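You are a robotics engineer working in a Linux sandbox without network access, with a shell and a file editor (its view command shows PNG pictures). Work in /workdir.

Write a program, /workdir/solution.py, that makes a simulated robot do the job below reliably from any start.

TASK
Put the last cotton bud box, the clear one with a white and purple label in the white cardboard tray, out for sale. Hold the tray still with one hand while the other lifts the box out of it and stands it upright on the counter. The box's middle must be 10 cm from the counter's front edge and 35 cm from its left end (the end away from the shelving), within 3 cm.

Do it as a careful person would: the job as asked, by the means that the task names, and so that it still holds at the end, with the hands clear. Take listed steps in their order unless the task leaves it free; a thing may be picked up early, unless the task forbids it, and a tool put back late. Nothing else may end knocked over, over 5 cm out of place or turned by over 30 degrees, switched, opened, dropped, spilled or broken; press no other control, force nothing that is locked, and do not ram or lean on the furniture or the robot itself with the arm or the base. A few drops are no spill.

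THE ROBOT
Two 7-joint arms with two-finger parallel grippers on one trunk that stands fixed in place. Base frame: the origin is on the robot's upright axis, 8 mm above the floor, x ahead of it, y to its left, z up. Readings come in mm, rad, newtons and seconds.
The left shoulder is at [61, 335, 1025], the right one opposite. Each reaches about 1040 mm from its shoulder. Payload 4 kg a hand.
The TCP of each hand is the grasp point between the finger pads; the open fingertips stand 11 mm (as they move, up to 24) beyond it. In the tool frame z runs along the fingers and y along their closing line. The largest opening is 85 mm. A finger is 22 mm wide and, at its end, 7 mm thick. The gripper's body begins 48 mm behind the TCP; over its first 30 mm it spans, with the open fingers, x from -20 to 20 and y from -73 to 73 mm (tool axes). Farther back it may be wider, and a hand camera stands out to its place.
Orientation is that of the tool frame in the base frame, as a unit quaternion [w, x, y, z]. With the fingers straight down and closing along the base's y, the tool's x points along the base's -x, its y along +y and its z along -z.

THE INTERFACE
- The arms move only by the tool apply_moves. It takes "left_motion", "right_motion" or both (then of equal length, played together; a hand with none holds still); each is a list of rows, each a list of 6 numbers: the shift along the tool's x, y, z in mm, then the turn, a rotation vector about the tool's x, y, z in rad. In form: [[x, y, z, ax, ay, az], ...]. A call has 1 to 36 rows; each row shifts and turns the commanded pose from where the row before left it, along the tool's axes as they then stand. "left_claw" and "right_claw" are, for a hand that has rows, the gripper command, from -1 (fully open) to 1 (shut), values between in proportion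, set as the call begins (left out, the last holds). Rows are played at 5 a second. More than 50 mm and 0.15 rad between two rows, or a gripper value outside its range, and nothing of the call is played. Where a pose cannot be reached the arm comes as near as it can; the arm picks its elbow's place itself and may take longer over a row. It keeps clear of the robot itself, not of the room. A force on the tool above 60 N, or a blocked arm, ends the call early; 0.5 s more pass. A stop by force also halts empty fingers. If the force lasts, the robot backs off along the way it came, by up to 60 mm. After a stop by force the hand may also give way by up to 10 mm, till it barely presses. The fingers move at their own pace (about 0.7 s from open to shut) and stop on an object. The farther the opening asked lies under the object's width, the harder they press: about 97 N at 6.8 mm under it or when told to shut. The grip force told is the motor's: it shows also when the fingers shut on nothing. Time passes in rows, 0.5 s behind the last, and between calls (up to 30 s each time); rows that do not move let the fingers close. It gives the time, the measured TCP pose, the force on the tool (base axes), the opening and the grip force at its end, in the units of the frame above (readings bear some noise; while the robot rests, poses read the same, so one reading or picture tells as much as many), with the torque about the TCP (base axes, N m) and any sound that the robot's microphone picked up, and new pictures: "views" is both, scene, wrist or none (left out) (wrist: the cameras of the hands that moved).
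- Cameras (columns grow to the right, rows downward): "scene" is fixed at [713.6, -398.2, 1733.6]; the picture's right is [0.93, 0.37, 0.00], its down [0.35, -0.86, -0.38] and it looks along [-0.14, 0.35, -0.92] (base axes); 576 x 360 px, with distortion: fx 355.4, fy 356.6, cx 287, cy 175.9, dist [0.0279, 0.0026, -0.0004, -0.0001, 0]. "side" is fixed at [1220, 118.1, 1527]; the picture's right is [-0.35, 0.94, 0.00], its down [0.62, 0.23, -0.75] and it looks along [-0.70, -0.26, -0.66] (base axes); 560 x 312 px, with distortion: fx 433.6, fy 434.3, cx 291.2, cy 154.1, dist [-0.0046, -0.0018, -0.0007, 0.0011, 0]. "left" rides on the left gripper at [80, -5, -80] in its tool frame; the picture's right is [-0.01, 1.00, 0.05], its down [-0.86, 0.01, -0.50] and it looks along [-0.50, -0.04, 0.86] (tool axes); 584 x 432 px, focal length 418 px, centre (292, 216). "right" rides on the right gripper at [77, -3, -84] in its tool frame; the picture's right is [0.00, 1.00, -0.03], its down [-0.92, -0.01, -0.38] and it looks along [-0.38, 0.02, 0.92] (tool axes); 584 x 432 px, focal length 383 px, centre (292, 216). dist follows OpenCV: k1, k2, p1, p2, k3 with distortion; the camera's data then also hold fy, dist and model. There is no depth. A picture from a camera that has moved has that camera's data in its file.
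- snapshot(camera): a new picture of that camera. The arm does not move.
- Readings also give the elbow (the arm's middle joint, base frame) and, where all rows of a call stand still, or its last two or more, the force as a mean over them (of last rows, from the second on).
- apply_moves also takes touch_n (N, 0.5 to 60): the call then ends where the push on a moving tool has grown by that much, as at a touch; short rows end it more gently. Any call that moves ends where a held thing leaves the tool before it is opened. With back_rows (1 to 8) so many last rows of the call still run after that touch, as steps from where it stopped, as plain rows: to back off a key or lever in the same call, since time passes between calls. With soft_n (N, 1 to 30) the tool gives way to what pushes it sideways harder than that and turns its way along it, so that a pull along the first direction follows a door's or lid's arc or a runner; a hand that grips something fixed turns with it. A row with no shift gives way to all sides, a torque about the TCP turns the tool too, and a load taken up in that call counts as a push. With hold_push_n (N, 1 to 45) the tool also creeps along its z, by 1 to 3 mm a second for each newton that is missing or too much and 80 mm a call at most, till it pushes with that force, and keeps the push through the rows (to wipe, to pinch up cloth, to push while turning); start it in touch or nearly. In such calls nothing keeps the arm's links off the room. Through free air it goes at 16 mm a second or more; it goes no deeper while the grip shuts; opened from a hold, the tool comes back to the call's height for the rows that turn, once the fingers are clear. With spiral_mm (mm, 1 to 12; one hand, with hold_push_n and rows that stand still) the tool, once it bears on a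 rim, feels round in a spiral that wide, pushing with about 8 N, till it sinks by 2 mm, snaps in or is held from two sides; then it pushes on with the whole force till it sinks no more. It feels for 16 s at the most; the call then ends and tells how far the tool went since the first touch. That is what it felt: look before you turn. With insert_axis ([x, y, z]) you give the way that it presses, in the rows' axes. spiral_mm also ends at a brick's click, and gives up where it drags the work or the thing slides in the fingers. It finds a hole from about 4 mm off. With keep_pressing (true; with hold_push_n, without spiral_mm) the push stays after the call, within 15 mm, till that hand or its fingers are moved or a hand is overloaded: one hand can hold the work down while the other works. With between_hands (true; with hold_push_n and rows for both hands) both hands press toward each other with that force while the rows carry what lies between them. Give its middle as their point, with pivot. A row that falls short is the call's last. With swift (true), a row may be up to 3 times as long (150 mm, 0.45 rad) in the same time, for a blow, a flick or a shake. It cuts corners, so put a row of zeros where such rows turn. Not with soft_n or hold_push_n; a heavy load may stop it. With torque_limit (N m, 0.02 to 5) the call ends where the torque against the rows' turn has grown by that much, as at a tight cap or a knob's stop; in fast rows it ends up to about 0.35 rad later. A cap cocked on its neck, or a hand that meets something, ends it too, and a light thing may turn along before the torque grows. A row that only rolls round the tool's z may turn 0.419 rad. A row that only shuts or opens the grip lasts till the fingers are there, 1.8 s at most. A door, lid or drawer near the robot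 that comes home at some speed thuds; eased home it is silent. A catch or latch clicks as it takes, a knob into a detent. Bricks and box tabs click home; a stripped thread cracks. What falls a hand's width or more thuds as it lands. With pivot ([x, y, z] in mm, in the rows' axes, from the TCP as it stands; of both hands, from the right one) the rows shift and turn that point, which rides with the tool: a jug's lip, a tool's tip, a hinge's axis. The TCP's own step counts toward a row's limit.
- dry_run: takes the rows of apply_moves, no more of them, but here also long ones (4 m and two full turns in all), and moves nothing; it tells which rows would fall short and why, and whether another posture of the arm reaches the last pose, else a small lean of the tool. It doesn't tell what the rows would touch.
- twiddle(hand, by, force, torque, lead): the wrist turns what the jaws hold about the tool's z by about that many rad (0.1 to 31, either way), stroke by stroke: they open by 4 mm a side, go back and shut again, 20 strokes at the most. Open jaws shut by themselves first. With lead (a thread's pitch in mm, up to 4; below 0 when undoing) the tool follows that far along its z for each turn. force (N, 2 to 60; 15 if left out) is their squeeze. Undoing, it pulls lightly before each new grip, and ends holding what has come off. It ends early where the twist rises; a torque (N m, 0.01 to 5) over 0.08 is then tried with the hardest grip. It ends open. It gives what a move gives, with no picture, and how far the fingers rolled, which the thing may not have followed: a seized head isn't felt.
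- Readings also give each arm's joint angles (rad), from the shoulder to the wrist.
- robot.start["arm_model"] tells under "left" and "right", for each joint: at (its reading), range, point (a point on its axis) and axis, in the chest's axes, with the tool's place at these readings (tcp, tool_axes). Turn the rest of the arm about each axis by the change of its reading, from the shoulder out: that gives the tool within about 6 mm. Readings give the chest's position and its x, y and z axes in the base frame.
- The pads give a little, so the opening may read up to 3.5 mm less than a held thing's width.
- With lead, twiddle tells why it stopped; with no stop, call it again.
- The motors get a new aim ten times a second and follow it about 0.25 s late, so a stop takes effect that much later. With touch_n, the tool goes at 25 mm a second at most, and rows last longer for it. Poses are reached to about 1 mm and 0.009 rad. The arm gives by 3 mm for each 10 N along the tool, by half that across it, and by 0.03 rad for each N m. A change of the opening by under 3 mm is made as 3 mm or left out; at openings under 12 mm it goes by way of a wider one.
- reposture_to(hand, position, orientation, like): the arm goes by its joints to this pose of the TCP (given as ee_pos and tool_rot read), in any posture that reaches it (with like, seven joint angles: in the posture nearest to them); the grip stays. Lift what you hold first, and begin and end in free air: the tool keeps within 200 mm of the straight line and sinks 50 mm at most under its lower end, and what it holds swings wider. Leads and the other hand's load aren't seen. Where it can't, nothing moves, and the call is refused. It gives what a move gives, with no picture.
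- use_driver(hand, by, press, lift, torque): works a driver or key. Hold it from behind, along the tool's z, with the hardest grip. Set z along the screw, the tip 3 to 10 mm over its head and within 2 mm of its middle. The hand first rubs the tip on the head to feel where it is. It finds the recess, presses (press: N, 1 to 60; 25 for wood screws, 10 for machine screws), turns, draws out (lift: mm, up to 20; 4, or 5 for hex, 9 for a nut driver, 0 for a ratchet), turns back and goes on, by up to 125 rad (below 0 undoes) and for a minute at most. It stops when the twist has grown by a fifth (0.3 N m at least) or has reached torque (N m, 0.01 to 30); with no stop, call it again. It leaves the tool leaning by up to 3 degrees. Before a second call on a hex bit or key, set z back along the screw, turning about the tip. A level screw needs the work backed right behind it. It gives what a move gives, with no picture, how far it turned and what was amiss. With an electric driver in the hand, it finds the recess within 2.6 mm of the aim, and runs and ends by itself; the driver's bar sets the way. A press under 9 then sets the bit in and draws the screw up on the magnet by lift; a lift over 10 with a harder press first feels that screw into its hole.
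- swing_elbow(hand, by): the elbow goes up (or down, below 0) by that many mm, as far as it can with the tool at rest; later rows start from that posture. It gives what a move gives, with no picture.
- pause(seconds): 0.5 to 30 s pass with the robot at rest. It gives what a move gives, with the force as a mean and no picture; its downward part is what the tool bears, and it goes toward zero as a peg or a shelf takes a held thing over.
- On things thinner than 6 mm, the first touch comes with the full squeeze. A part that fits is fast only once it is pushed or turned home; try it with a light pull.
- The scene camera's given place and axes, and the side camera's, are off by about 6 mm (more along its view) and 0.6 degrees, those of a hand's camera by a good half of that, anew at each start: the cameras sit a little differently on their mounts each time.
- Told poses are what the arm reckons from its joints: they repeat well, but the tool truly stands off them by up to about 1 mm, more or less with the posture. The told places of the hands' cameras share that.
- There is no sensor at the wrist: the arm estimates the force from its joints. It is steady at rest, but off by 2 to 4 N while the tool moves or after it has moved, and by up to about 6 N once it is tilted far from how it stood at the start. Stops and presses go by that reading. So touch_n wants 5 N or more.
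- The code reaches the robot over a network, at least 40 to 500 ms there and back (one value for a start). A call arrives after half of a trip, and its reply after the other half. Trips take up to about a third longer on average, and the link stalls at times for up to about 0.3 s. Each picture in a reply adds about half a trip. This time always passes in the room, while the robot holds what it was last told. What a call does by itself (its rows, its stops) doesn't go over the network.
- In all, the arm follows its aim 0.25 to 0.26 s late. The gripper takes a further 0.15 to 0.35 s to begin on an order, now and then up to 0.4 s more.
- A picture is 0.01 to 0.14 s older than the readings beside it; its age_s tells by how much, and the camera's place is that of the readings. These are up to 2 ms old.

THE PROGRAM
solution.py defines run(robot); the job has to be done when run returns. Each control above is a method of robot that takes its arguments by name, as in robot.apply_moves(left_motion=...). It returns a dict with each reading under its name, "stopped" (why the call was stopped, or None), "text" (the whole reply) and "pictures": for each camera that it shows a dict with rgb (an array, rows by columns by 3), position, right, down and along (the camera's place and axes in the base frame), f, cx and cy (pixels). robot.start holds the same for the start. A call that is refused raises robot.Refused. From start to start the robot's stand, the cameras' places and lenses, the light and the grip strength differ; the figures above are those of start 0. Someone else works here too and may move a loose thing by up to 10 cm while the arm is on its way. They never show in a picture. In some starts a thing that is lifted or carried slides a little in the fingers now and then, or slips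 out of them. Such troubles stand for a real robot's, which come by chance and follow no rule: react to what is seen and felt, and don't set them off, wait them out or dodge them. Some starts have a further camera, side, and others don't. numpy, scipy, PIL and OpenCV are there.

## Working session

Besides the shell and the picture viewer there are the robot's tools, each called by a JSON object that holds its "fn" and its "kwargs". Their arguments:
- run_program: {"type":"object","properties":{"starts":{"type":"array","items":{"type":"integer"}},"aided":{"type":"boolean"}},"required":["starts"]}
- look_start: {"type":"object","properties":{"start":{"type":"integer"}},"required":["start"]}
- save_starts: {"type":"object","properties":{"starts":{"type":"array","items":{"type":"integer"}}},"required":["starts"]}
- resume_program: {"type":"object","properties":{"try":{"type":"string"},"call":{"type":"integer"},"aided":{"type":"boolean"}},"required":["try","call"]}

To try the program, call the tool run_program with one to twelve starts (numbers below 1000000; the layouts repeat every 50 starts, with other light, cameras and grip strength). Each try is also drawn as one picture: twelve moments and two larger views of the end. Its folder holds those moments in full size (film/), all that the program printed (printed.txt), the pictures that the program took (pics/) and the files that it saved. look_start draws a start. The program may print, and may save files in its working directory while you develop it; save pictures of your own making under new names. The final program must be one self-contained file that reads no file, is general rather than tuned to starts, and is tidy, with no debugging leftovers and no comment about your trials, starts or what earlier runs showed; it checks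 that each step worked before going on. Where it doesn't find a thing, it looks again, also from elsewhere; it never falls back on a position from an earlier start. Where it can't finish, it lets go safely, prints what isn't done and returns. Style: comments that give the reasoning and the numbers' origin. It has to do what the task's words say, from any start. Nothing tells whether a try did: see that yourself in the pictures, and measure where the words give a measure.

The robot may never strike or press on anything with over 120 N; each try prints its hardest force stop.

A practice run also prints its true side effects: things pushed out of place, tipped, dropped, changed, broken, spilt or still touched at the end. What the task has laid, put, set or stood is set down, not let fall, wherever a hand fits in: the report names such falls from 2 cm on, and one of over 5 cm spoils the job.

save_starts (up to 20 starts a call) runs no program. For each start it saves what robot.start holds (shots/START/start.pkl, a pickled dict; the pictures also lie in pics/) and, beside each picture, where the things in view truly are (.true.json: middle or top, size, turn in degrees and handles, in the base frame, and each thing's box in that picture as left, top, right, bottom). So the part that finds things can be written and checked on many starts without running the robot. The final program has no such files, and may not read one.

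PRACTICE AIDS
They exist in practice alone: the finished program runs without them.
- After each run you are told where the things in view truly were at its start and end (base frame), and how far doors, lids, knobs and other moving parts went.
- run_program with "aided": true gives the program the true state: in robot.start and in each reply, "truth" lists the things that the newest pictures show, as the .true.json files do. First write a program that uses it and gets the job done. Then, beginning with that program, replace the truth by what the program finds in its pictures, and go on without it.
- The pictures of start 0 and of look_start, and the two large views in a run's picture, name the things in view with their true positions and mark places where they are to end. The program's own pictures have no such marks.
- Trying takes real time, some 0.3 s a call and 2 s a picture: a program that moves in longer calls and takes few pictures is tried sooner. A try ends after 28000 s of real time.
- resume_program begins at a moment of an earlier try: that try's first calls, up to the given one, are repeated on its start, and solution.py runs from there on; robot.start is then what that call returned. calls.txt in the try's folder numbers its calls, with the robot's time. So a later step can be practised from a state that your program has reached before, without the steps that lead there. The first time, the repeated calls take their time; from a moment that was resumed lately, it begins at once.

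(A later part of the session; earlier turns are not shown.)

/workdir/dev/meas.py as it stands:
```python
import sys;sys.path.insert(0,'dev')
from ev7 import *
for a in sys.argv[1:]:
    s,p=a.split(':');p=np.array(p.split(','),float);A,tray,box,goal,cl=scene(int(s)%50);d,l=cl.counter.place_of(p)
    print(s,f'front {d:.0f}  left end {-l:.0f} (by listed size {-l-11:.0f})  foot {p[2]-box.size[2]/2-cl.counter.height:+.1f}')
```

View /workdir/runs/021_start1946/film.png

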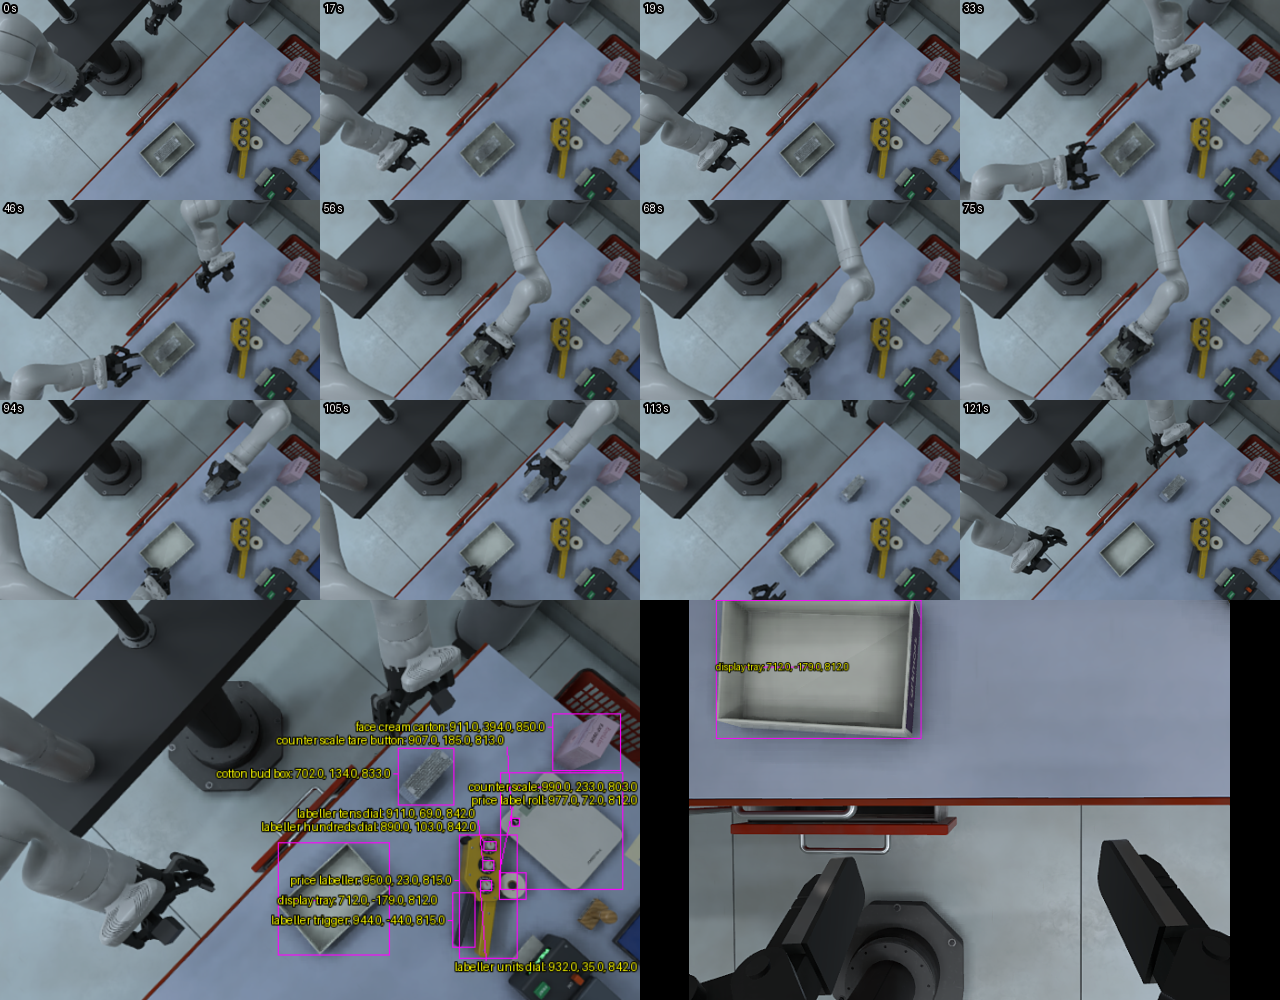

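```bash
cd /workdir && cat > dev/films.py <<'EOF'
import sys,glob,cv2,numpy as np
rows=[]
for d in sorted(glob.glob('runs/'+sys.argv[1]+'*')):
    C=[l.split() for l in open(d+'/calls.txt') if l[0].isdigit()]
    print(d[5:],''.join({'apply_moves':'m','snapshot':'.'}.get(c[3],c[3][0].upper()) for c in C))
    F=sorted(glob.glob(d+'/film/*.png'));ims=[]
    for f in F[-6:-2]+F[-1:]:
        im=cv2.resize(cv2.imread(f),(300,188),interpolation=cv2.INTER_AREA);cv2.putText(im,d.split('start')[1]+' '+f.split('_')[-1][:-4],(4,16),0,.5,(0,255,255),1);ims.append(im)
    rows.append(np.hstack(ims))
h=(len(rows)+1)//2
cv2.imwrite('dev/sheet.png',np.vstack(rows[:h]));cv2.imwrite('dev/sheet2.png',np.vstack(rows[h:]))
EOF
python3 dev/films.py 021
```

```text
021_start1001 RRm...m.mm..m.mmmmmmm..m..m.mm.m.m.m.mmm.mmmmmmmm.
021_start1106 RRm...m.mm..m.mmmmmmm..m..m.mmmmm.mmm.m.m.mmm.mmmmmmmm.
021_start1212 RRm...m.mm..m.mmmmmmm..m..m.mm.m.m.mmm.mmmmmmmm.
021_start1317 RRm...m.mm..m.mmmmmmm..m..m.mmm.m.m.mmm.mmmmmmmm.
021_start1423 RRm...m.mm..m.mmmmmmm..m..m.mmm.m.m.mmm.mmmmmmmm.
021_start1529 RRm...m.mm..m.mmmmmmm..m..m.mmm.mmm.mm.m.m.mmmm.mmmmmmmm.
021_start1634 RRm...m.mm..m.mmmmmmm..m..m.mmm.m.m.mmm.mmmmmmmm.
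021_start1740 RRm...m.mm..m.mmmmmmm..m..m.mmm.m.m.mmm.mmmmmmmm.
021_start1843 RRm...m.mm..m.mmmmmmm..m..m.mmm.m.m.m.mmm.mmmmmmmm.
021_start1946 RRm...m.mm..m.mmmmmmm..m..m.mm.mmm.mm.mmm.mm.m.m.mmmm.mmmmmmmm.
```

View /workdir/dev/sheet.png

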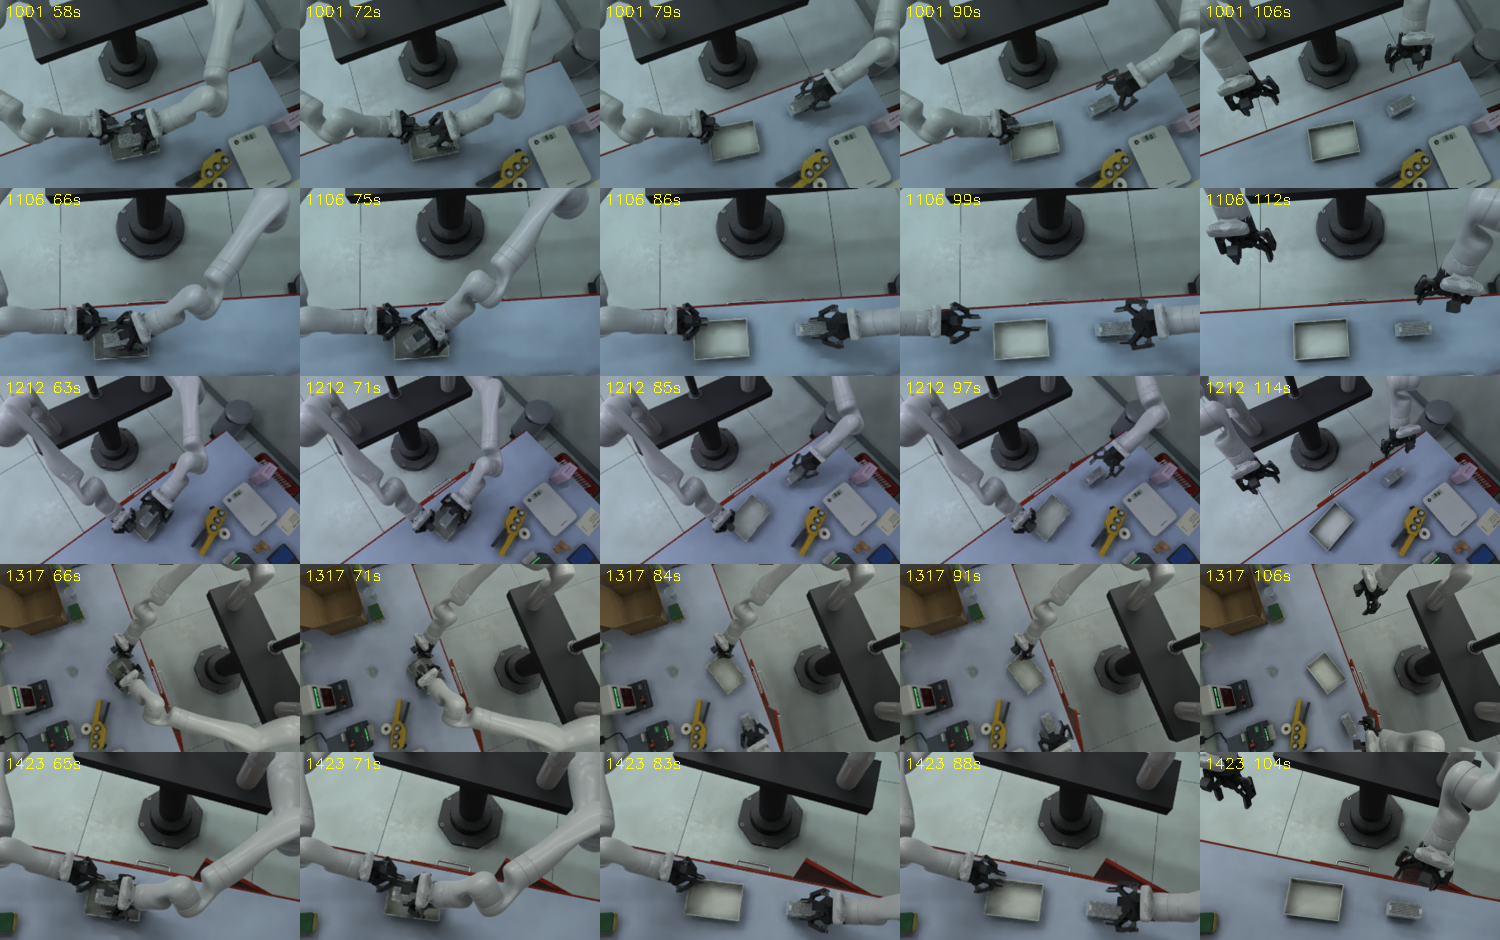

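View /workdir/dev/sheet2.png

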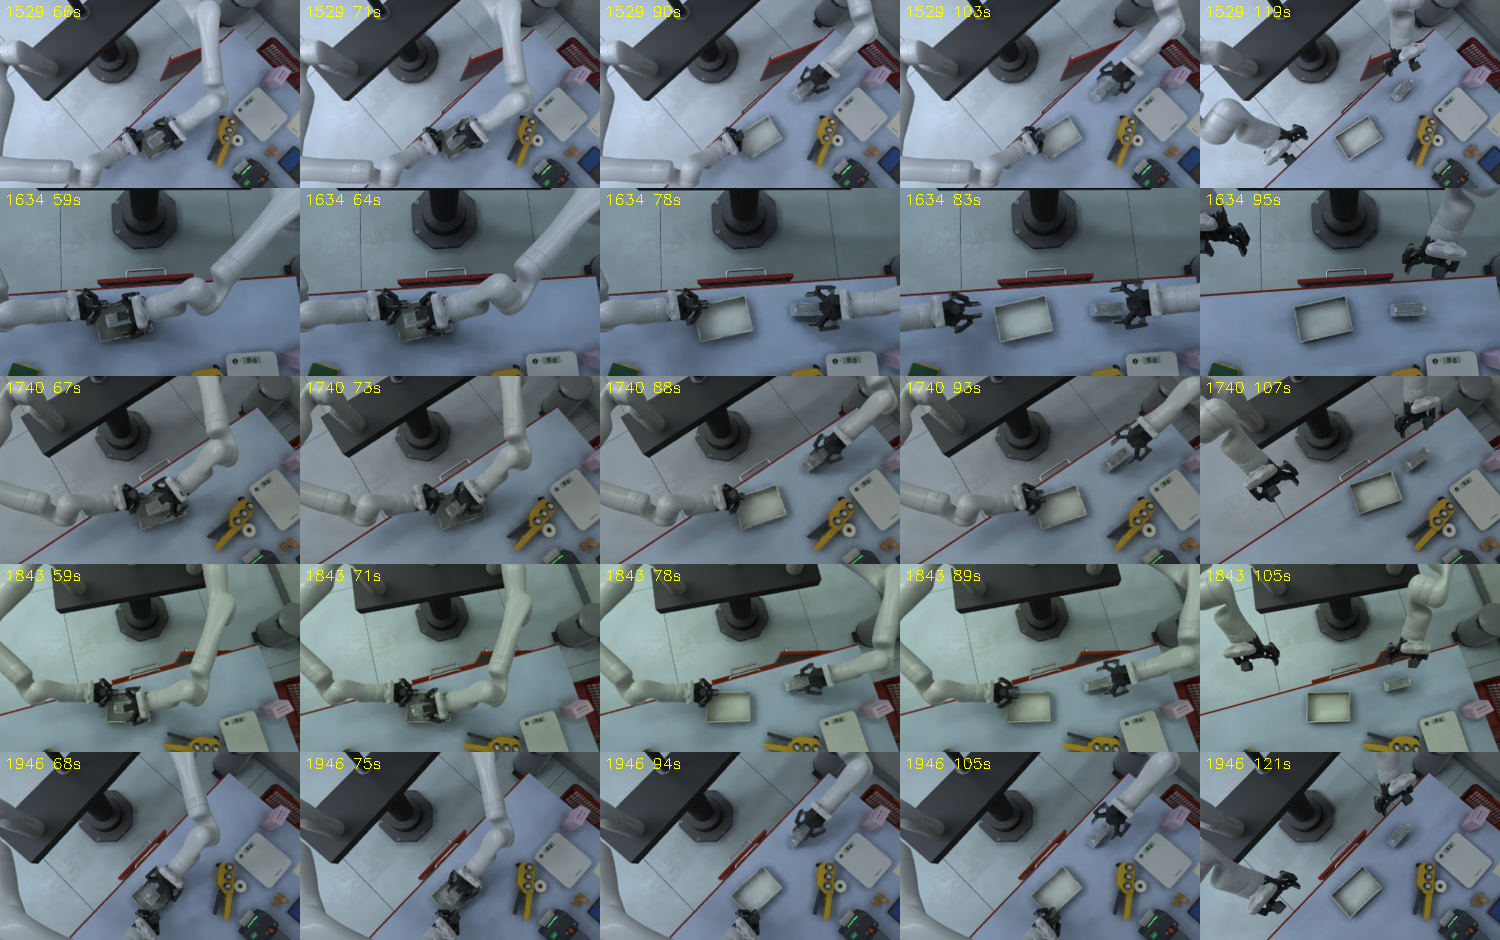

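{"fn": "run_program", "kwargs": {"starts": [2000,2102,2205,2310,2414,2515,2616,2720,2826,2939,3048,3135]}}

```text
start 2000: the program ran to its end; ended at 159 s after 76 calls; force stops 0; side effects: none; picture: runs/022_start2000/film.png
truly, at the start (base frame, mm): display tray middle [784.0, -210.0, 809.0], turned -20.0 degrees; cotton bud box middle [784.0, -210.0, 834.0], turned -110.0 degrees; stocking counter top [1029.0, -233.0, 792.0], turned -91.0 degrees
truly, at the end (base frame, mm): display tray middle [784.0, -211.0, 809.0], turned -20.0 degrees; cotton bud box middle [770.0, 107.0, 830.0], turned -86.0 degrees; stocking counter top [1029.0, -233.0, 792.0], turned -91.0 degrees; counter scale tare button middle [966.0, 180.0, 812.0], slid to -0.0 (shut 0.0, open 2.0); labeller hundreds dial middle [1007.0, 106.0, 839.0], turned to 30.0 degrees (shut 0.0, open 270.0); labeller tens dial middle [1015.0, 67.0, 839.0], turned to 60.0 degrees (shut 0.0, open 270.0); labeller units dial middle [1023.0, 27.0, 839.0], turned to 0.0 degrees (shut 0.0, open 270.0); price labeller middle [1036.0, 10.0, 812.0], turned -78.0 degrees; labeller trigger middle [1008.0, -51.0, 812.0], turned to -0.0 degrees (shut 0.0, open 15.0); face cream carton middle [963.0, 394.0, 847.0], turned -81.0 degrees; counter scale middle [1049.0, 237.0, 802.0], turned -91.0 degrees; price label roll middle [1078.0, 47.0, 810.0], turned -78.0 degrees; labels drawer middle [855.0, -107.0, 649.0], slid to 0.0 (shut 0.0, open 380.0)
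truly, parts that move: counter scale tare button slides from 0 (shut) to 2 (open) mm: -0 at the start, -0 to -0 on the way, -0 at the end; labeller trigger turns from 0 (shut) to 15 (open) degrees: -0 at the start, -0 to -0 on the way, -0 at the end; labels drawer slides from 0 (shut) to 380 (open) mm: 0 at the start, 0 to 0 on the way, 0 at the end; labeller units dial turns from 0 (shut) to 270 (open) degrees: 0 at the start, 0 to 0 on the way, 0 at the end; labeller tens dial turns from 0 (shut) to 270 (open) degrees: 60 at the start, 60 to 60 on the way, 60 at the end; labeller hundreds dial turns from 0 (shut) to 270 (open) degrees: 30 at the start, 30 to 30 on the way, 30 at the end; print button slides from 0 (shut) to 3 (open) mm: -0 at the start, -0 to -0 on the way, -0 at the end; counter cupboard door turns from 0 (shut) to 115 (open) degrees: 0 at the start, 0 to 0 on the way, 0 at the end
The box stands 100 mm from the front edge and 351 mm from the left end.

start 2102: the program ran to its end; ended at 163 s after 75 calls; force stops 0; side effects: none; picture: runs/022_start2102/film.png
truly, at the start (base frame, mm): display tray middle [734.0, -238.0, 837.0], turned -14.0 degrees; cotton bud box middle [734.0, -238.0, 862.0], turned -104.0 degrees; stocking counter top [972.0, -293.0, 819.0], turned -95.0 degrees
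truly, at the end (base frame, mm): display tray middle [734.0, -236.0, 837.0], turned -14.0 degrees; cotton bud box middle [727.0, 84.0, 858.0], turned -85.0 degrees; stocking counter top [972.0, -293.0, 819.0], turned -95.0 degrees; labeller hundreds dial middle [924.0, 40.0, 868.0], turned to 30.0 degrees (shut 0.0, open 270.0); counter scale tare button middle [935.0, 134.0, 839.0], slid to -0.0 (shut 0.0, open 2.0); labeller tens dial middle [942.0, 4.0, 868.0], turned to 60.0 degrees (shut 0.0, open 270.0); labeller units dial middle [960.0, -33.0, 868.0], turned to 0.0 degrees (shut 0.0, open 270.0); price labeller middle [977.0, -47.0, 840.0], turned -64.0 degrees; face cream carton middle [947.0, 349.0, 876.0], turned -85.0 degrees; price label roll middle [1009.0, 0.0, 837.0], turned -64.0 degrees; counter scale middle [1024.0, 183.0, 829.0], turned -95.0 degrees; labeller trigger middle [964.0, -114.0, 840.0], turned to -0.0 degrees (shut 0.0, open 15.0)
truly, parts that move: counter scale tare button slides from 0 (shut) to 2 (open) mm: -0 at the start, -0 to -0 on the way, -0 at the end; labels drawer slides from 0 (shut) to 388 (open) mm: 50.4 at the start, 50.4 to 50.4 on the way, 50.4 at the end; labeller trigger turns from 0 (shut) to 15 (open) degrees: -0 at the start, -0 to -0 on the way, -0 at the end; labeller units dial turns from 0 (shut) to 270 (open) degrees: 0 at the start, 0 to 0 on the way, 0 at the end; labeller tens dial turns from 0 (shut) to 270 (open) degrees: 60 at the start, 60 to 60 on the way, 60 at the end; labeller hundreds dial turns from 0 (shut) to 270 (open) degrees: 30 at the start, 30 to 30 on the way, 30 at the end; scanner power switch slides from 0 (shut) to 14 (open) mm: 14.3 at the start, 14.3 to 14.3 on the way, 14.3 at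 the end; clear button slides from 0 (shut) to 3 (open) mm: -0 at the start, -0 to -0 on the way, -0 at the end
The box stands 100 mm from the front edge and 348 mm from the left end.

start 2205: the program ran to its end; ended at 177 s after 75 calls; force stops 0; side effects: none; picture: runs/022_start2205/film.png
truly, at the start (base frame, mm): display tray middle [778.0, -218.0, 800.0], turned -21.0 degrees; cotton bud box middle [778.0, -218.0, 824.0], turned -111.0 degrees; stocking counter top [1006.0, -260.0, 783.0], turned -96.0 degrees
truly, at the end (base frame, mm): display tray middle [775.0, -222.0, 800.0], turned -21.0 degrees; cotton bud box middle [785.0, 95.0, 820.0], turned -88.0 degrees; stocking counter top [1006.0, -260.0, 783.0], turned -96.0 degrees; counter scale tare button middle [978.0, 154.0, 803.0], slid to -0.0 (shut 0.0, open 2.0); labeller trigger middle [945.0, -49.0, 803.0], turned to -0.0 degrees (shut 0.0, open 15.0); labeller units dial middle [1012.0, -9.0, 829.0], turned to 0.0 degrees (shut 0.0, open 270.0); price labeller middle [1009.0, -30.0, 803.0], turned -126.0 degrees; face cream carton middle [998.0, 358.0, 837.0], turned -86.0 degrees; counter scale middle [1069.0, 197.0, 792.0], turned -96.0 degrees; labels drawer middle [798.0, -115.0, 643.0], slid to 48.6 (shut 0.0, open 374.0)
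truly, parts that move: counter scale tare button slides from 0 (shut) to 2 (open) mm: -0 at the start, -0 to -0 on the way, -0 at the end; labeller trigger turns from 0 (shut) to 15 (open) degrees: -0 at the start, -0 to -0 on the way, -0 at the end; labels drawer slides from 0 (shut) to 374 (open) mm: 48.6 at the start, 48.6 to 48.6 on the way, 48.6 at the end; labeller units dial turns from 0 (shut) to 270 (open) degrees: 0 at the start, 0 to 0 on the way, 0 at the end; labeller tens dial turns from 0 (shut) to 270 (open) degrees: 60 at the start, 60 to 60 on the way, 60 at the end; counter cupboard door turns from 0 (shut) to 115 (open) degrees: 22.2 at the start, 22.2 to 22.2 on the way, 22.2 at the end
The box stands 101 mm from the front edge and 350 mm from the left end.

start 2310: the program ran to its end; ended at 102 s after 50 calls; force stops 0; side effects: none; picture: runs/022_start2310/film.png
truly, at the start (base frame, mm): display tray middle [766.0, -142.0, 839.0], turned 18.0 degrees; cotton bud box middle [777.0, -146.0, 864.0], turned -89.0 degrees; stocking counter top [1026.0, -169.0, 821.0], turned -89.0 degrees
truly, at the end (base frame, mm): display tray middle [767.0, -142.0, 839.0], turned 18.0 degrees; cotton bud box middle [746.0, 174.0, 860.0], turned -125.0 degrees; stocking counter top [1026.0, -169.0, 821.0], turned -89.0 degrees; labeller hundreds dial middle [951.0, 145.0, 869.0], turned to 30.0 degrees (shut 0.0, open 270.0); counter scale tare button middle [944.0, 249.0, 840.0], slid to -0.0 (shut 0.0, open 2.0); labeller tens dial middle [976.0, 113.0, 869.0], turned to 60.0 degrees (shut 0.0, open 270.0); labeller units dial middle [1001.0, 81.0, 869.0], turned to 0.0 degrees (shut 0.0, open 270.0); price labeller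 middle [1021.0, 72.0, 842.0], turned -52.0 degrees; face cream carton middle [937.0, 465.0, 877.0], turned -79.0 degrees; price label roll middle [1043.0, 124.0, 839.0], turned -52.0 degrees; counter scale middle [1030.0, 309.0, 830.0], turned -89.0 degrees; labeller trigger middle [1023.0, 3.0, 842.0], turned to -0.0 degrees (shut 0.0, open 15.0)
truly, parts that move: counter scale tare button slides from 0 (shut) to 2 (open) mm: -0 at the start, -0 to -0 on the way, -0 at the end; labeller hundreds dial turns from 0 (shut) to 270 (open) degrees: 30 at the start, 30 to 30 on the way, 30 at the end; labels drawer slides from 0 (shut) to 386 (open) mm: 0 at the start, 0 to 0 on the way, 0 at the end; labeller trigger turns from 0 (shut) to 15 (open) degrees: -0 at the start, -0 to -0 on the way, -0 at the end; labeller units dial turns from 0 (shut) to 270 (open) degrees: 0 at the start, 0 to 0 on the way, 0 at the end; labeller tens dial turns from 0 (shut) to 270 (open) degrees: 60 at the start, 60 to 60 on the way, 60 at the end
The box stands 97 mm from the front edge and 351 mm from the left end.

start 2414: the program ran to its end; ended at 168 s after 76 calls; force stops 0; side effects: none; picture: runs/022_start2414/film.png
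truly, at the start (base frame, mm): display tray middle [744.0, -241.0, 814.0], turned -20.0 degrees; cotton bud box middle [744.0, -241.0, 839.0], turned -110.0 degrees
truly, at the end (base frame, mm): display tray middle [743.0, -241.0, 814.0], turned -21.0 degrees; cotton bud box middle [742.0, 68.0, 835.0], turned -85.0 degrees; counter scale tare button middle [941.0, 119.0, 815.0], slid to -0.0 (shut 0.0, open 2.0); labeller hundreds dial middle [988.0, 37.0, 844.0], turned to 30.0 degrees (shut 0.0, open 270.0); labeller tens dial middle [982.0, -3.0, 844.0], turned to 60.0 degrees (shut 0.0, open 270.0); labeller units dial middle [975.0, -42.0, 844.0], turned to 0.0 degrees (shut 0.0, open 270.0); price labeller middle [981.0, -63.0, 817.0], turned -100.0 degrees; face cream carton middle [958.0, 326.0, 852.0], turned -85.0 degrees; labeller trigger middle [932.0, -109.0, 817.0], turned to -0.0 degrees (shut 0.0, open 15.0); counter scale middle [1034.0, 164.0, 806.0], turned -95.0 degrees; price label roll middle [1033.0, -44.0, 814.0], turned -100.0 degrees
truly, parts that move: labeller trigger turns from 0 (shut) to 15 (open) degrees: -0 at the start, -0 to -0 on the way, -0 at the end; labels drawer slides from 0 (shut) to 383 (open) mm: 55.7 at the start, 55.7 to 55.7 on the way, 55.7 at the end; labeller units dial turns from 0 (shut) to 270 (open) degrees: 0 at the start, 0 to 0 on the way, 0 at the end; labeller tens dial turns from 0 (shut) to 270 (open) degrees: 60 at the start, 60 to 60 on the way, 60 at the end; labeller hundreds dial turns from 0 (shut) to 270 (open) degrees: 30 at the start, 30 to 30 on the way, 30 at the end; counter scale tare button slides from 0 (shut) to 2 (open) mm: -0 at the start, -0 to -0 on the way, -0 at the end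; counter cupboard door turns from 0 (shut) to 115 (open) degrees: 0 at the start, 0 to 0 on the way, 0 at the end
The box stands 101 mm from the front edge and 349 mm from the left end.

start 2515: the program ran to its end; ended at 156 s after 75 calls; force stops 0; side effects: none; picture: runs/022_start2515/film.png
truly, at the start (base frame, mm): display tray middle [751.0, -150.0, 816.0], turned -24.0 degrees; cotton bud box middle [751.0, -150.0, 840.0], turned -114.0 degrees; stocking counter top [989.0, -208.0, 798.0], turned -94.0 degrees
truly, at the end (base frame, mm): display tray middle [751.0, -150.0, 816.0], turned -24.0 degrees; cotton bud box middle [744.0, 151.0, 836.0], turned -84.0 degrees; stocking counter top [989.0, -208.0, 798.0], turned -94.0 degrees; labeller hundreds dial middle [909.0, 99.0, 845.0], turned to 30.0 degrees (shut 0.0, open 270.0); labeller tens dial middle [938.0, 71.0, 845.0], turned to 60.0 degrees (shut 0.0, open 270.0); counter scale tare button middle [947.0, 203.0, 817.0], slid to -0.0 (shut 0.0, open 2.0); labeller units dial middle [966.0, 44.0, 845.0], turned to 0.0 degrees (shut 0.0, open 270.0); price labeller middle [987.0, 37.0, 818.0], turned -44.0 degrees; price label roll middle [1001.0, 91.0, 816.0], turned -44.0 degrees; face cream carton middle [959.0, 417.0, 853.0], turned -84.0 degrees; counter scale middle [1037.0, 256.0, 807.0], turned -94.0 degrees; labeller trigger middle [998.0, -29.0, 818.0], turned to -0.0 degrees (shut 0.0, open 15.0)
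truly, parts that move: counter scale tare button slides from 0 (shut) to 2 (open) mm: -0 at the start, -0 to -0 on the way, -0 at the end; labeller hundreds dial turns from 0 (shut) to 270 (open) degrees: 30 at the start, 30 to 30 on the way, 30 at the end; labeller tens dial turns from 0 (shut) to 270 (open) degrees: 60 at the start, 60 to 60 on the way, 60 at the end; labeller units dial turns from 0 (shut) to 270 (open) degrees: 0 at the start, 0 to 0 on the way, 0 at the end; labeller trigger turns from 0 (shut) to 15 (open) degrees: -0 at the start, -0 to -0 on the way, -0 at the end; labels drawer slides from 0 (shut) to 383 (open) mm: 0 at the start, 0 to 0 on the way, 0 at the end
The box stands 100 mm from the front edge and 351 mm from the left end.

start 2616: the program ran to its end; ended at 160 s after 74 calls; force stops 0; side effects: none; picture: runs/022_start2616/film.png
truly, at the start (base frame, mm): display tray middle [781.0, -135.0, 822.0], turned -10.0 degrees; cotton bud box middle [781.0, -135.0, 846.0], turned -100.0 degrees; stocking counter top [1023.0, -175.0, 804.0], turned -93.0 degrees
truly, at the end (base frame, mm): display tray middle [782.0, -135.0, 822.0], turned -9.0 degrees; cotton bud box middle [769.0, 181.0, 842.0], turned -88.0 degrees; stocking counter top [1023.0, -175.0, 804.0], turned -93.0 degrees; labeller hundreds dial middle [972.0, 138.0, 852.0], turned to 30.0 degrees (shut 0.0, open 270.0); counter scale tare button middle [969.0, 243.0, 823.0], slid to -0.0 (shut 0.0, open 2.0); labeller tens dial middle [993.0, 104.0, 852.0], turned to 60.0 degrees (shut 0.0, open 270.0); labeller units dial middle [1014.0, 70.0, 852.0], turned to 0.0 degrees (shut 0.0, open 270.0); price labeller middle [1032.0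, 58.0, 824.0], turned -58.0 degrees; face cream carton middle [973.0, 449.0, 859.0], turned -83.0 degrees; price label roll middle [1059.0, 107.0, 822.0], turned -58.0 degrees; counter scale middle [1056.0, 290.0, 813.0], turned -93.0 degrees; labeller trigger middle [1027.0, -9.0, 824.0], turned to -0.0 degrees (shut 0.0, open 15.0)
truly, parts that move: counter scale tare button slides from 0 (shut) to 2 (open) mm: -0 at the start, -0 to -0 on the way, -0 at the end; labeller hundreds dial turns from 0 (shut) to 270 (open) degrees: 30 at the start, 30 to 30 on the way, 30 at the end; labeller trigger turns from 0 (shut) to 15 (open) degrees: -0 at the start, -0 to -0 on the way, -0 at the end; labeller units dial turns from 0 (shut) to 270 (open) degrees: 0 at the start, 0 to 0 on the way, 0 at the end; labels drawer slides from 0 (shut) to 383 (open) mm: 0 at the start, 0 to 0 on the way, 0 at the end; labeller tens dial turns from 0 (shut) to 270 (open) degrees: 60 at the start, 60 to 60 on the way, 60 at the end; testers drawer slides from 0 (shut) to 383 (open) mm: 62.2 at the start, 62.2 to 62.2 on the way, 62.2 at the end; print button slides from 0 (shut) to 3 (open) mm: -0 at the start, -0 to -0 on the way, -0 at the end
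The box stands 101 mm from the front edge and 347 mm from the left end.

start 2720: the program ran to its end; ended at 172 s after 74 calls; force stops 0; side effects: none; picture: runs/022_start2720/film.png
truly, at the start (base frame, mm): display tray middle [752.0, -197.0, 840.0], turned -16.0 degrees; cotton bud box middle [752.0, -197.0, 865.0], turned -106.0 degrees; stocking counter top [1008.0, -250.0, 822.0], turned -94.0 degrees
truly, at the end (base frame, mm): display tray middle [751.0, -199.0, 840.0], turned -15.0 degrees; cotton bud box middle [760.0, 120.0, 861.0], turned -88.0 degrees; stocking counter top [1008.0, -250.0, 822.0], turned -94.0 degrees; counter scale tare button middle [960.0, 182.0, 841.0], slid to -0.0 (shut 0.0, open 2.0); labeller hundreds dial middle [998.0, 94.0, 870.0], turned to 30.0 degrees (shut 0.0, open 270.0); labeller tens dial middle [998.0, 54.0, 870.0], turned to 60.0 degrees (shut 0.0, open 270.0); labeller units dial middle [998.0, 13.0, 870.0], turned to 0.0 degrees (shut 0.0, open 270.0); price labeller middle [1008.0, -7.0, 843.0], turned -90.0 degrees; labeller trigger middle [967.0, -62.0, 843.0], turned to -0.0 degrees (shut 0.0, open 15.0); face cream carton middle [974.0, 392.0, 878.0], turned -84.0 degrees; counter scale middle [1054.0, 228.0, 831.0], turned -94.0 degrees; price label roll middle [1057.0, 21.0, 840.0], turned -90.0 degrees
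truly, parts that move: counter scale tare button slides from 0 (shut) to 2 (open) mm: -0 at the start, -0 to -0 on the way, -0 at the end; labeller trigger turns from 0 (shut) to 15 (open) degrees: -0 at the start, -0 to -0 on the way, -0 at the end; labels drawer slides from 0 (shut) to 388 (open) mm: 0 at the start, 0 to 0 on the way, 0 at the end; labeller units dial turns from 0 (shut) to 270 (open) degrees: 0 at the start, 0 to 0 on the way, 0 at the end; labeller tens dial turns from 0 (shut) to 270 (open) degrees: 60 at the start, 60 to 60 on the way, 60 at the end; labeller hundreds dial turns from 0 (shut) to 270 (open) degrees: 30 at the start, 30 to 30 on the way, 30 at the end; counter cupboard door turns from 0 (shut) to 115 (open) degrees: 0 at the start, 0 to 0 on the way, 0 at the end; print button slides from 0 (shut) to 3 (open) mm: -0 at the start, -0 to -0 on the way, -0 at the end
The box stands 100 mm from the front edge and 351 mm from the left end.

start 2826: the program ran to its end; ended at 173 s after 75 calls; force stops 0; side effects: none; picture: runs/022_start2826/film.png
truly, at the start (base frame, mm): display tray middle [774.0, -135.0, 794.0], turned -10.0 degrees; cotton bud box middle [774.0, -135.0, 818.0], turned -100.0 degrees; stocking counter top [1027.0, -147.0, 777.0], turned -87.0 degrees
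truly, at the end (base frame, mm): display tray middle [775.0, -140.0, 794.0], turned -11.0 degrees; cotton bud box middle [747.0, 161.0, 814.0], turned -88.0 degrees; stocking counter top [1027.0, -147.0, 777.0], turned -87.0 degrees; counter scale tare button middle [932.0, 252.0, 795.0], slid to -0.0 (shut 0.0, open 2.0); labeller hundreds dial middle [982.0, 177.0, 823.0], turned to 30.0 degrees (shut 0.0, open 270.0); labeller tens dial middle [983.0, 138.0, 823.0], turned to 60.0 degrees (shut 0.0, open 270.0); labeller units dial middle [984.0, 99.0, 823.0], turned to 0.0 degrees (shut 0.0, open 270.0); price labeller middle [994.0, 80.0, 797.0], turned -89.0 degrees; labeller trigger middle [956.0, 26.0, 797.0], turned to -0.0 degrees (shut 0.0, open 15.0); label roll middle [690.0, 32.0, 628.0], turned -87.0 degrees; face cream carton middle [914.0, 459.0, 831.0], turned -77.0 degrees; counter scale middle [1010.0, 313.0, 786.0], turned -87.0 degrees; labels drawer middle [776.0, -42.0, 638.0], slid to 71.0 (shut 0.0, open 371.0); price label roll middle [1041.0, 108.0, 794.0], turned -89.0 degrees; label roll middle [696.0, -75.0, 628.0], turned -87.0 degrees
truly, parts that move: counter scale tare button slides from 0 (shut) to 2 (open) mm: -0 at the start, -0 to -0 on the way, -0 at the end; labeller trigger turns from 0 (shut) to 15 (open) degrees: -0 at the start, -0 to -0 on the way, -0 at the end; labels drawer slides from 0 (shut) to 371 (open) mm: 71 at the start, 71 to 71 on the way, 71 at the end; labeller units dial turns from 0 (shut) to 270 (open) degrees: 0 at the start, 0 to 0 on the way, 0 at the end; labeller tens dial turns from 0 (shut) to 270 (open) degrees: 60 at the start, 60 to 60 on the way, 60 at the end; labeller hundreds dial turns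 from 0 (shut) to 270 (open) degrees: 30 at the start, 30 to 30 on the way, 30 at the end; print button slides from 0 (shut) to 3 (open) mm: -0 at the start, -0 to -0 on the way, -0 at the end; testers drawer slides from 0 (shut) to 371 (open) mm: 53.5 at the start, 53.5 to 53.5 on the way, 53.5 at the end
The box stands 98 mm from the front edge and 348 mm from the left end.

start 2939: the program ran to its end; ended at 114 s after 49 calls; force stops 0; side effects: none; picture: runs/022_start2939/film.png
truly, at the start (base frame, mm): display tray middle [696.0, -227.0, 809.0], turned -16.0 degrees; cotton bud box middle [696.0, -227.0, 833.0], turned -106.0 degrees; stocking counter top [944.0, -263.0, 792.0], turned -94.0 degrees
truly, at the end (base frame, mm): display tray middle [696.0, -226.0, 809.0], turned -16.0 degrees; cotton bud box middle [704.0, 79.0, 829.0], turned -115.0 degrees; stocking counter top [944.0, -263.0, 792.0], turned -94.0 degrees; labeller hundreds dial middle [904.0, 59.0, 838.0], turned to 30.0 degrees (shut 0.0, open 270.0); counter scale tare button middle [889.0, 148.0, 810.0], slid to -0.0 (shut 0.0, open 2.0); labeller tens dial middle [921.0, 24.0, 838.0], turned to 60.0 degrees (shut 0.0, open 270.0); labeller units dial middle [938.0, -12.0, 838.0], turned to 0.0 degrees (shut 0.0, open 270.0); price labeller middle [955.0, -25.0, 811.0], turned -64.0 degrees; face cream carton middle [905.0, 356.0, 846.0], turned -84.0 degrees; counter scale middle [983.0, 198.0, 800.0], turned -94.0 degrees; price label roll middle [986.0, 20.0, 809.0], turned -64.0 degrees; labeller trigger middle [943.0, -90.0, 811.0], turned to -0.0 degrees (shut 0.0, open 15.0)
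truly, parts that move: counter scale tare button slides from 0 (shut) to 2 (open) mm: -0 at the start, -0 to -0 on the way, -0 at the end; labeller trigger turns from 0 (shut) to 15 (open) degrees: -0 at the start, -0 to -0 on the way, -0 at the end; labels drawer slides from 0 (shut) to 374 (open) mm: 0 at the start, 0 to 0 on the way, 0 at the end; labeller units dial turns from 0 (shut) to 270 (open) degrees: 0 at the start, 0 to 0 on the way, 0 at the end; labeller tens dial turns from 0 (shut) to 270 (open) degrees: 60 at the start, 60 to 60 on the way, 60 at the end; labeller hundreds dial turns from 0 (shut) to 270 (open) degrees: 30 at the start, 30 to 30 on the way, 30 at the end; print button slides from 0 (shut) to 3 (open) mm: -0 at the start, -0 to -0 on the way, -0 at the end; testers drawer slides from 0 (shut) to 374 (open) mm: 0 at the start, 0 to 0 on the way, 0 at the end
The box stands 101 mm from the front edge and 349 mm from the left end.

start 3048: the program ran to its end; ended at 183 s after 75 calls; force stops 0; side effects: none; picture: runs/022_start3048/film.png
truly, at the start (base frame, mm): display tray middle [683.0, -188.0, 818.0], turned -21.0 degrees; cotton bud box middle [683.0, -188.0, 842.0], turned -111.0 degrees; stocking counter top [922.0, -230.0, 800.0], turned -95.0 degrees
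truly, at the end (base frame, mm): display tray middle [731.0, -114.0, 818.0], turned -21.0 degrees; cotton bud box middle [686.0, 135.0, 838.0], turned -86.0 degrees; stocking counter top [922.0, -230.0, 800.0], turned -95.0 degrees; labeller hundreds dial middle [846.0, 66.0, 847.0], turned to 30.0 degrees (shut 0.0, open 270.0); labeller tens dial middle [875.0, 38.0, 847.0], turned to 60.0 degrees (shut 0.0, open 270.0); counter scale tare button middle [891.0, 185.0, 818.0], slid to -0.0 (shut 0.0, open 2.0); labeller units dial middle [904.0, 11.0, 847.0], turned to 0.0 degrees (shut 0.0, open 270.0); price labeller middle [925.0, 4.0, 820.0], turned -43.0 degrees; price label roll middle [938.0, 58.0, 818.0], turned -43.0 degrees; face cream carton middle [901.0, 395.0, 855.0], turned -85.0 degrees; counter scale middle [976.0, 232.0, 809.0], turned -95.0 degrees; labeller trigger middle [936.0, -62.0, 820.0], turned to -0.0 degrees (shut 0.0, open 15.0); sponge middle [792.0, -613.0, 816.0]; labels drawer middle [708.0, -87.0, 658.0], slid to 47.4 (shut 0.0, open 383.0)
truly, parts that move: counter scale tare button slides from 0 (shut) to 2 (open) mm: -0 at the start, -0 to -0 on the way, -0 at the end; labeller hundreds dial turns from 0 (shut) to 270 (open) degrees: 30 at the start, 30 to 30 on the way, 30 at the end; labels drawer slides from 0 (shut) to 383 (open) mm: 47.4 at the start, 47.4 to 47.4 on the way, 47.4 at the end; labeller tens dial turns from 0 (shut) to 270 (open) degrees: 60 at the start, 60 to 60 on the way, 60 at the end; labeller units dial turns from 0 (shut) to 270 (open) degrees: 0 at the start, 0 to 0 on the way, 0 at the end; labeller trigger turns from 0 (shut) to 15 (open) degrees: -0 at the start, -0 to -0 on the way, -0 at the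 end; print button slides from 0 (shut) to 3 (open) mm: -0 at the start, -0 to -0 on the way, -0 at the end
The box stands 101 mm from the front edge and 349 mm from the left end.

start 3135: the program ran to its end; ended at 106 s after 48 calls; force stops 0; side effects: none; picture: runs/022_start3135/film.png
truly, at the start (base frame, mm): display tray middle [677.0, -182.0, 843.0], turned -20.0 degrees; cotton bud box middle [677.0, -182.0, 868.0], turned -110.0 degrees; stocking counter top [929.0, -242.0, 825.0], turned -95.0 degrees
truly, at the end (base frame, mm): display tray middle [678.0, -184.0, 843.0], turned -20.0 degrees; cotton bud box middle [688.0, 129.0, 863.0], turned -90.0 degrees; stocking counter top [929.0, -242.0, 825.0], turned -95.0 degrees; counter scale tare button middle [881.0, 185.0, 844.0], slid to -0.0 (shut 0.0, open 2.0); labeller hundreds dial middle [904.0, 90.0, 873.0], turned to 30.0 degrees (shut 0.0, open 270.0); labeller tens dial middle [916.0, 51.0, 873.0], turned to 60.0 degrees (shut 0.0, open 270.0); labeller units dial middle [927.0, 11.0, 873.0], turned to 0.0 degrees (shut 0.0, open 270.0); price labeller middle [942.0, -5.0, 845.0], turned -74.0 degrees; face cream carton middle [900.0, 399.0, 881.0], turned -85.0 degrees; labeller trigger middle [918.0, -69.0, 845.0], turned to -0.0 degrees (shut 0.0, open 15.0); counter scale middle [979.0, 235.0, 834.0], turned -95.0 degrees; price label roll middle [982.0, 36.0, 843.0], turned -74.0 degrees
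truly, parts that move: counter scale tare button slides from 0 (shut) to 2 (open) mm: -0 at the start, -0 to -0 on the way, -0 at the end; labeller trigger turns from 0 (shut) to 15 (open) degrees: -0 at the start, -0 to -0 on the way, -0 at the end; labels drawer slides from 0 (shut) to 388 (open) mm: 0 at the start, 0 to 0 on the way, 0 at the end; labeller units dial turns from 0 (shut) to 270 (open) degrees: 0 at the start, 0 to 0 on the way, 0 at the end; labeller tens dial turns from 0 (shut) to 270 (open) degrees: 60 at the start, 60 to 60 on the way, 60 at the end; labeller hundreds dial turns from 0 (shut) to 270 (open) degrees: 30 at the start, 30 to 30 on the way, 30 at the end; print button slides from 0 (shut) to 3 (open) mm: -0 at the start, -0 to -0 on the way, -0 at the end
The box stands 103 mm from the front edge and 349 mm from the left end.
```

```bash
cd /workdir && python3 dev/meas.py 2000:770,107,830 2102:727,84,858 2205:785,95,820 2310:746,174,860 2414:742,68,835 2515:744,151,836 2616:769,181,842 2720:760,120,861 2826:747,161,814 2939:704,79,829 3048:686,135,838 3135:688,129,863; python3 dev/films.py 022; cmp solution.py runs/022_start2000/solution.py && cmp solution.py runs/021_start1001/solution.py && echo same file
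```

```text
2000 front 102  left end 352 (by listed size 341)  foot +0.0
2102 front 98  left end 347 (by listed size 336)  foot +0.5
2205 front 105  left end 347 (by listed size 336)  foot -0.5
2310 front 99  left end 352 (by listed size 341)  foot +0.5
2414 front 104  left end 347 (by listed size 336)  foot +0.0
2515 front 101  left end 351 (by listed size 340)  foot +0.0
2616 front 99  left end 350 (by listed size 339)  foot +0.0
2720 front 101  left end 349 (by listed size 338)  foot +0.0
2826 front 96  left end 349 (by listed size 338)  foot +0.0
2939 front 98  left end 352 (by listed size 341)  foot -0.5
3048 front 103  left end 348 (by listed size 337)  foot +0.0
3135 front 102  left end 352 (by listed size 341)  foot -0.5
022_start2000 RRm...m.mm..m.mmmmSmmm..m..mmmmmmmmmmmmmmm..mmm..m..m.mmm.m.m.mmmm.mmmmmmmm.
022_start2102 RRm...m.mm..m.mmmmSmmm..m..mmmmmmmmmmmmmmm..mmm..m..m.mm.m.m.mmmm.mmmmmmmm.
022_start2205 RRm...m.mm..m.mmmmSmmm..m..mmmmmmmmmmmmmmm..mmm..m..m.mmm.m.m.mmm.mmmmmmmm.
022_start2310 RRm...m.mm..m.mmmmSmmSm..m..m.mm.m.m.mmm.mmmmmmmm.
022_start2414 RRm...m.mm..m.mmmmSmmm..m..mmmmmmmmmmmmmmm..mmm..m..m.mm.m.m.m.mmm.mmmmmmmm.
022_start2515 RRm...m.mm..m.mmmmSmmm..m..mmmmmmmmmmmmmmm..mmm..m..m.mmm.m.m.mmm.mmmmmmmm.
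022_start2616 RRm...m.mm..m.mmmmSmmm..m..mmmmmmmmmmmmmmm..mmm..m..m.mm.m.m.mmm.mmmmmmmm.
022_start2720 RRm...m.mm..m.mmmmSmmm..m..mmmmmmmmmmmmmmm..mmm..m..m.mm.m.m.mmm.mmmmmmmm.
022_start2826 RRm...m.mm..m.mmmmSmmm..m..mmmmmmmmmmmmmmm..mmm..m..m.mm.m.m.mmmm.mmmmmmmm.
022_start2939 RRm...m.mm..m.mmmmSmmm..m..m.mm.m.m.mmm.mmmmmmmm.
022_start3048 RRm...m.mm..m.mmmmSmmm..m..mmmmmmmmmmmmmmm..mmm..m..m.mmm.m.m.mmm.mmmmmmmm.
022_start3135 RRm...m.mm..m.mmmmmmm..m..m.mm.m.m.mmm.mmmmmmmm.
same file
```

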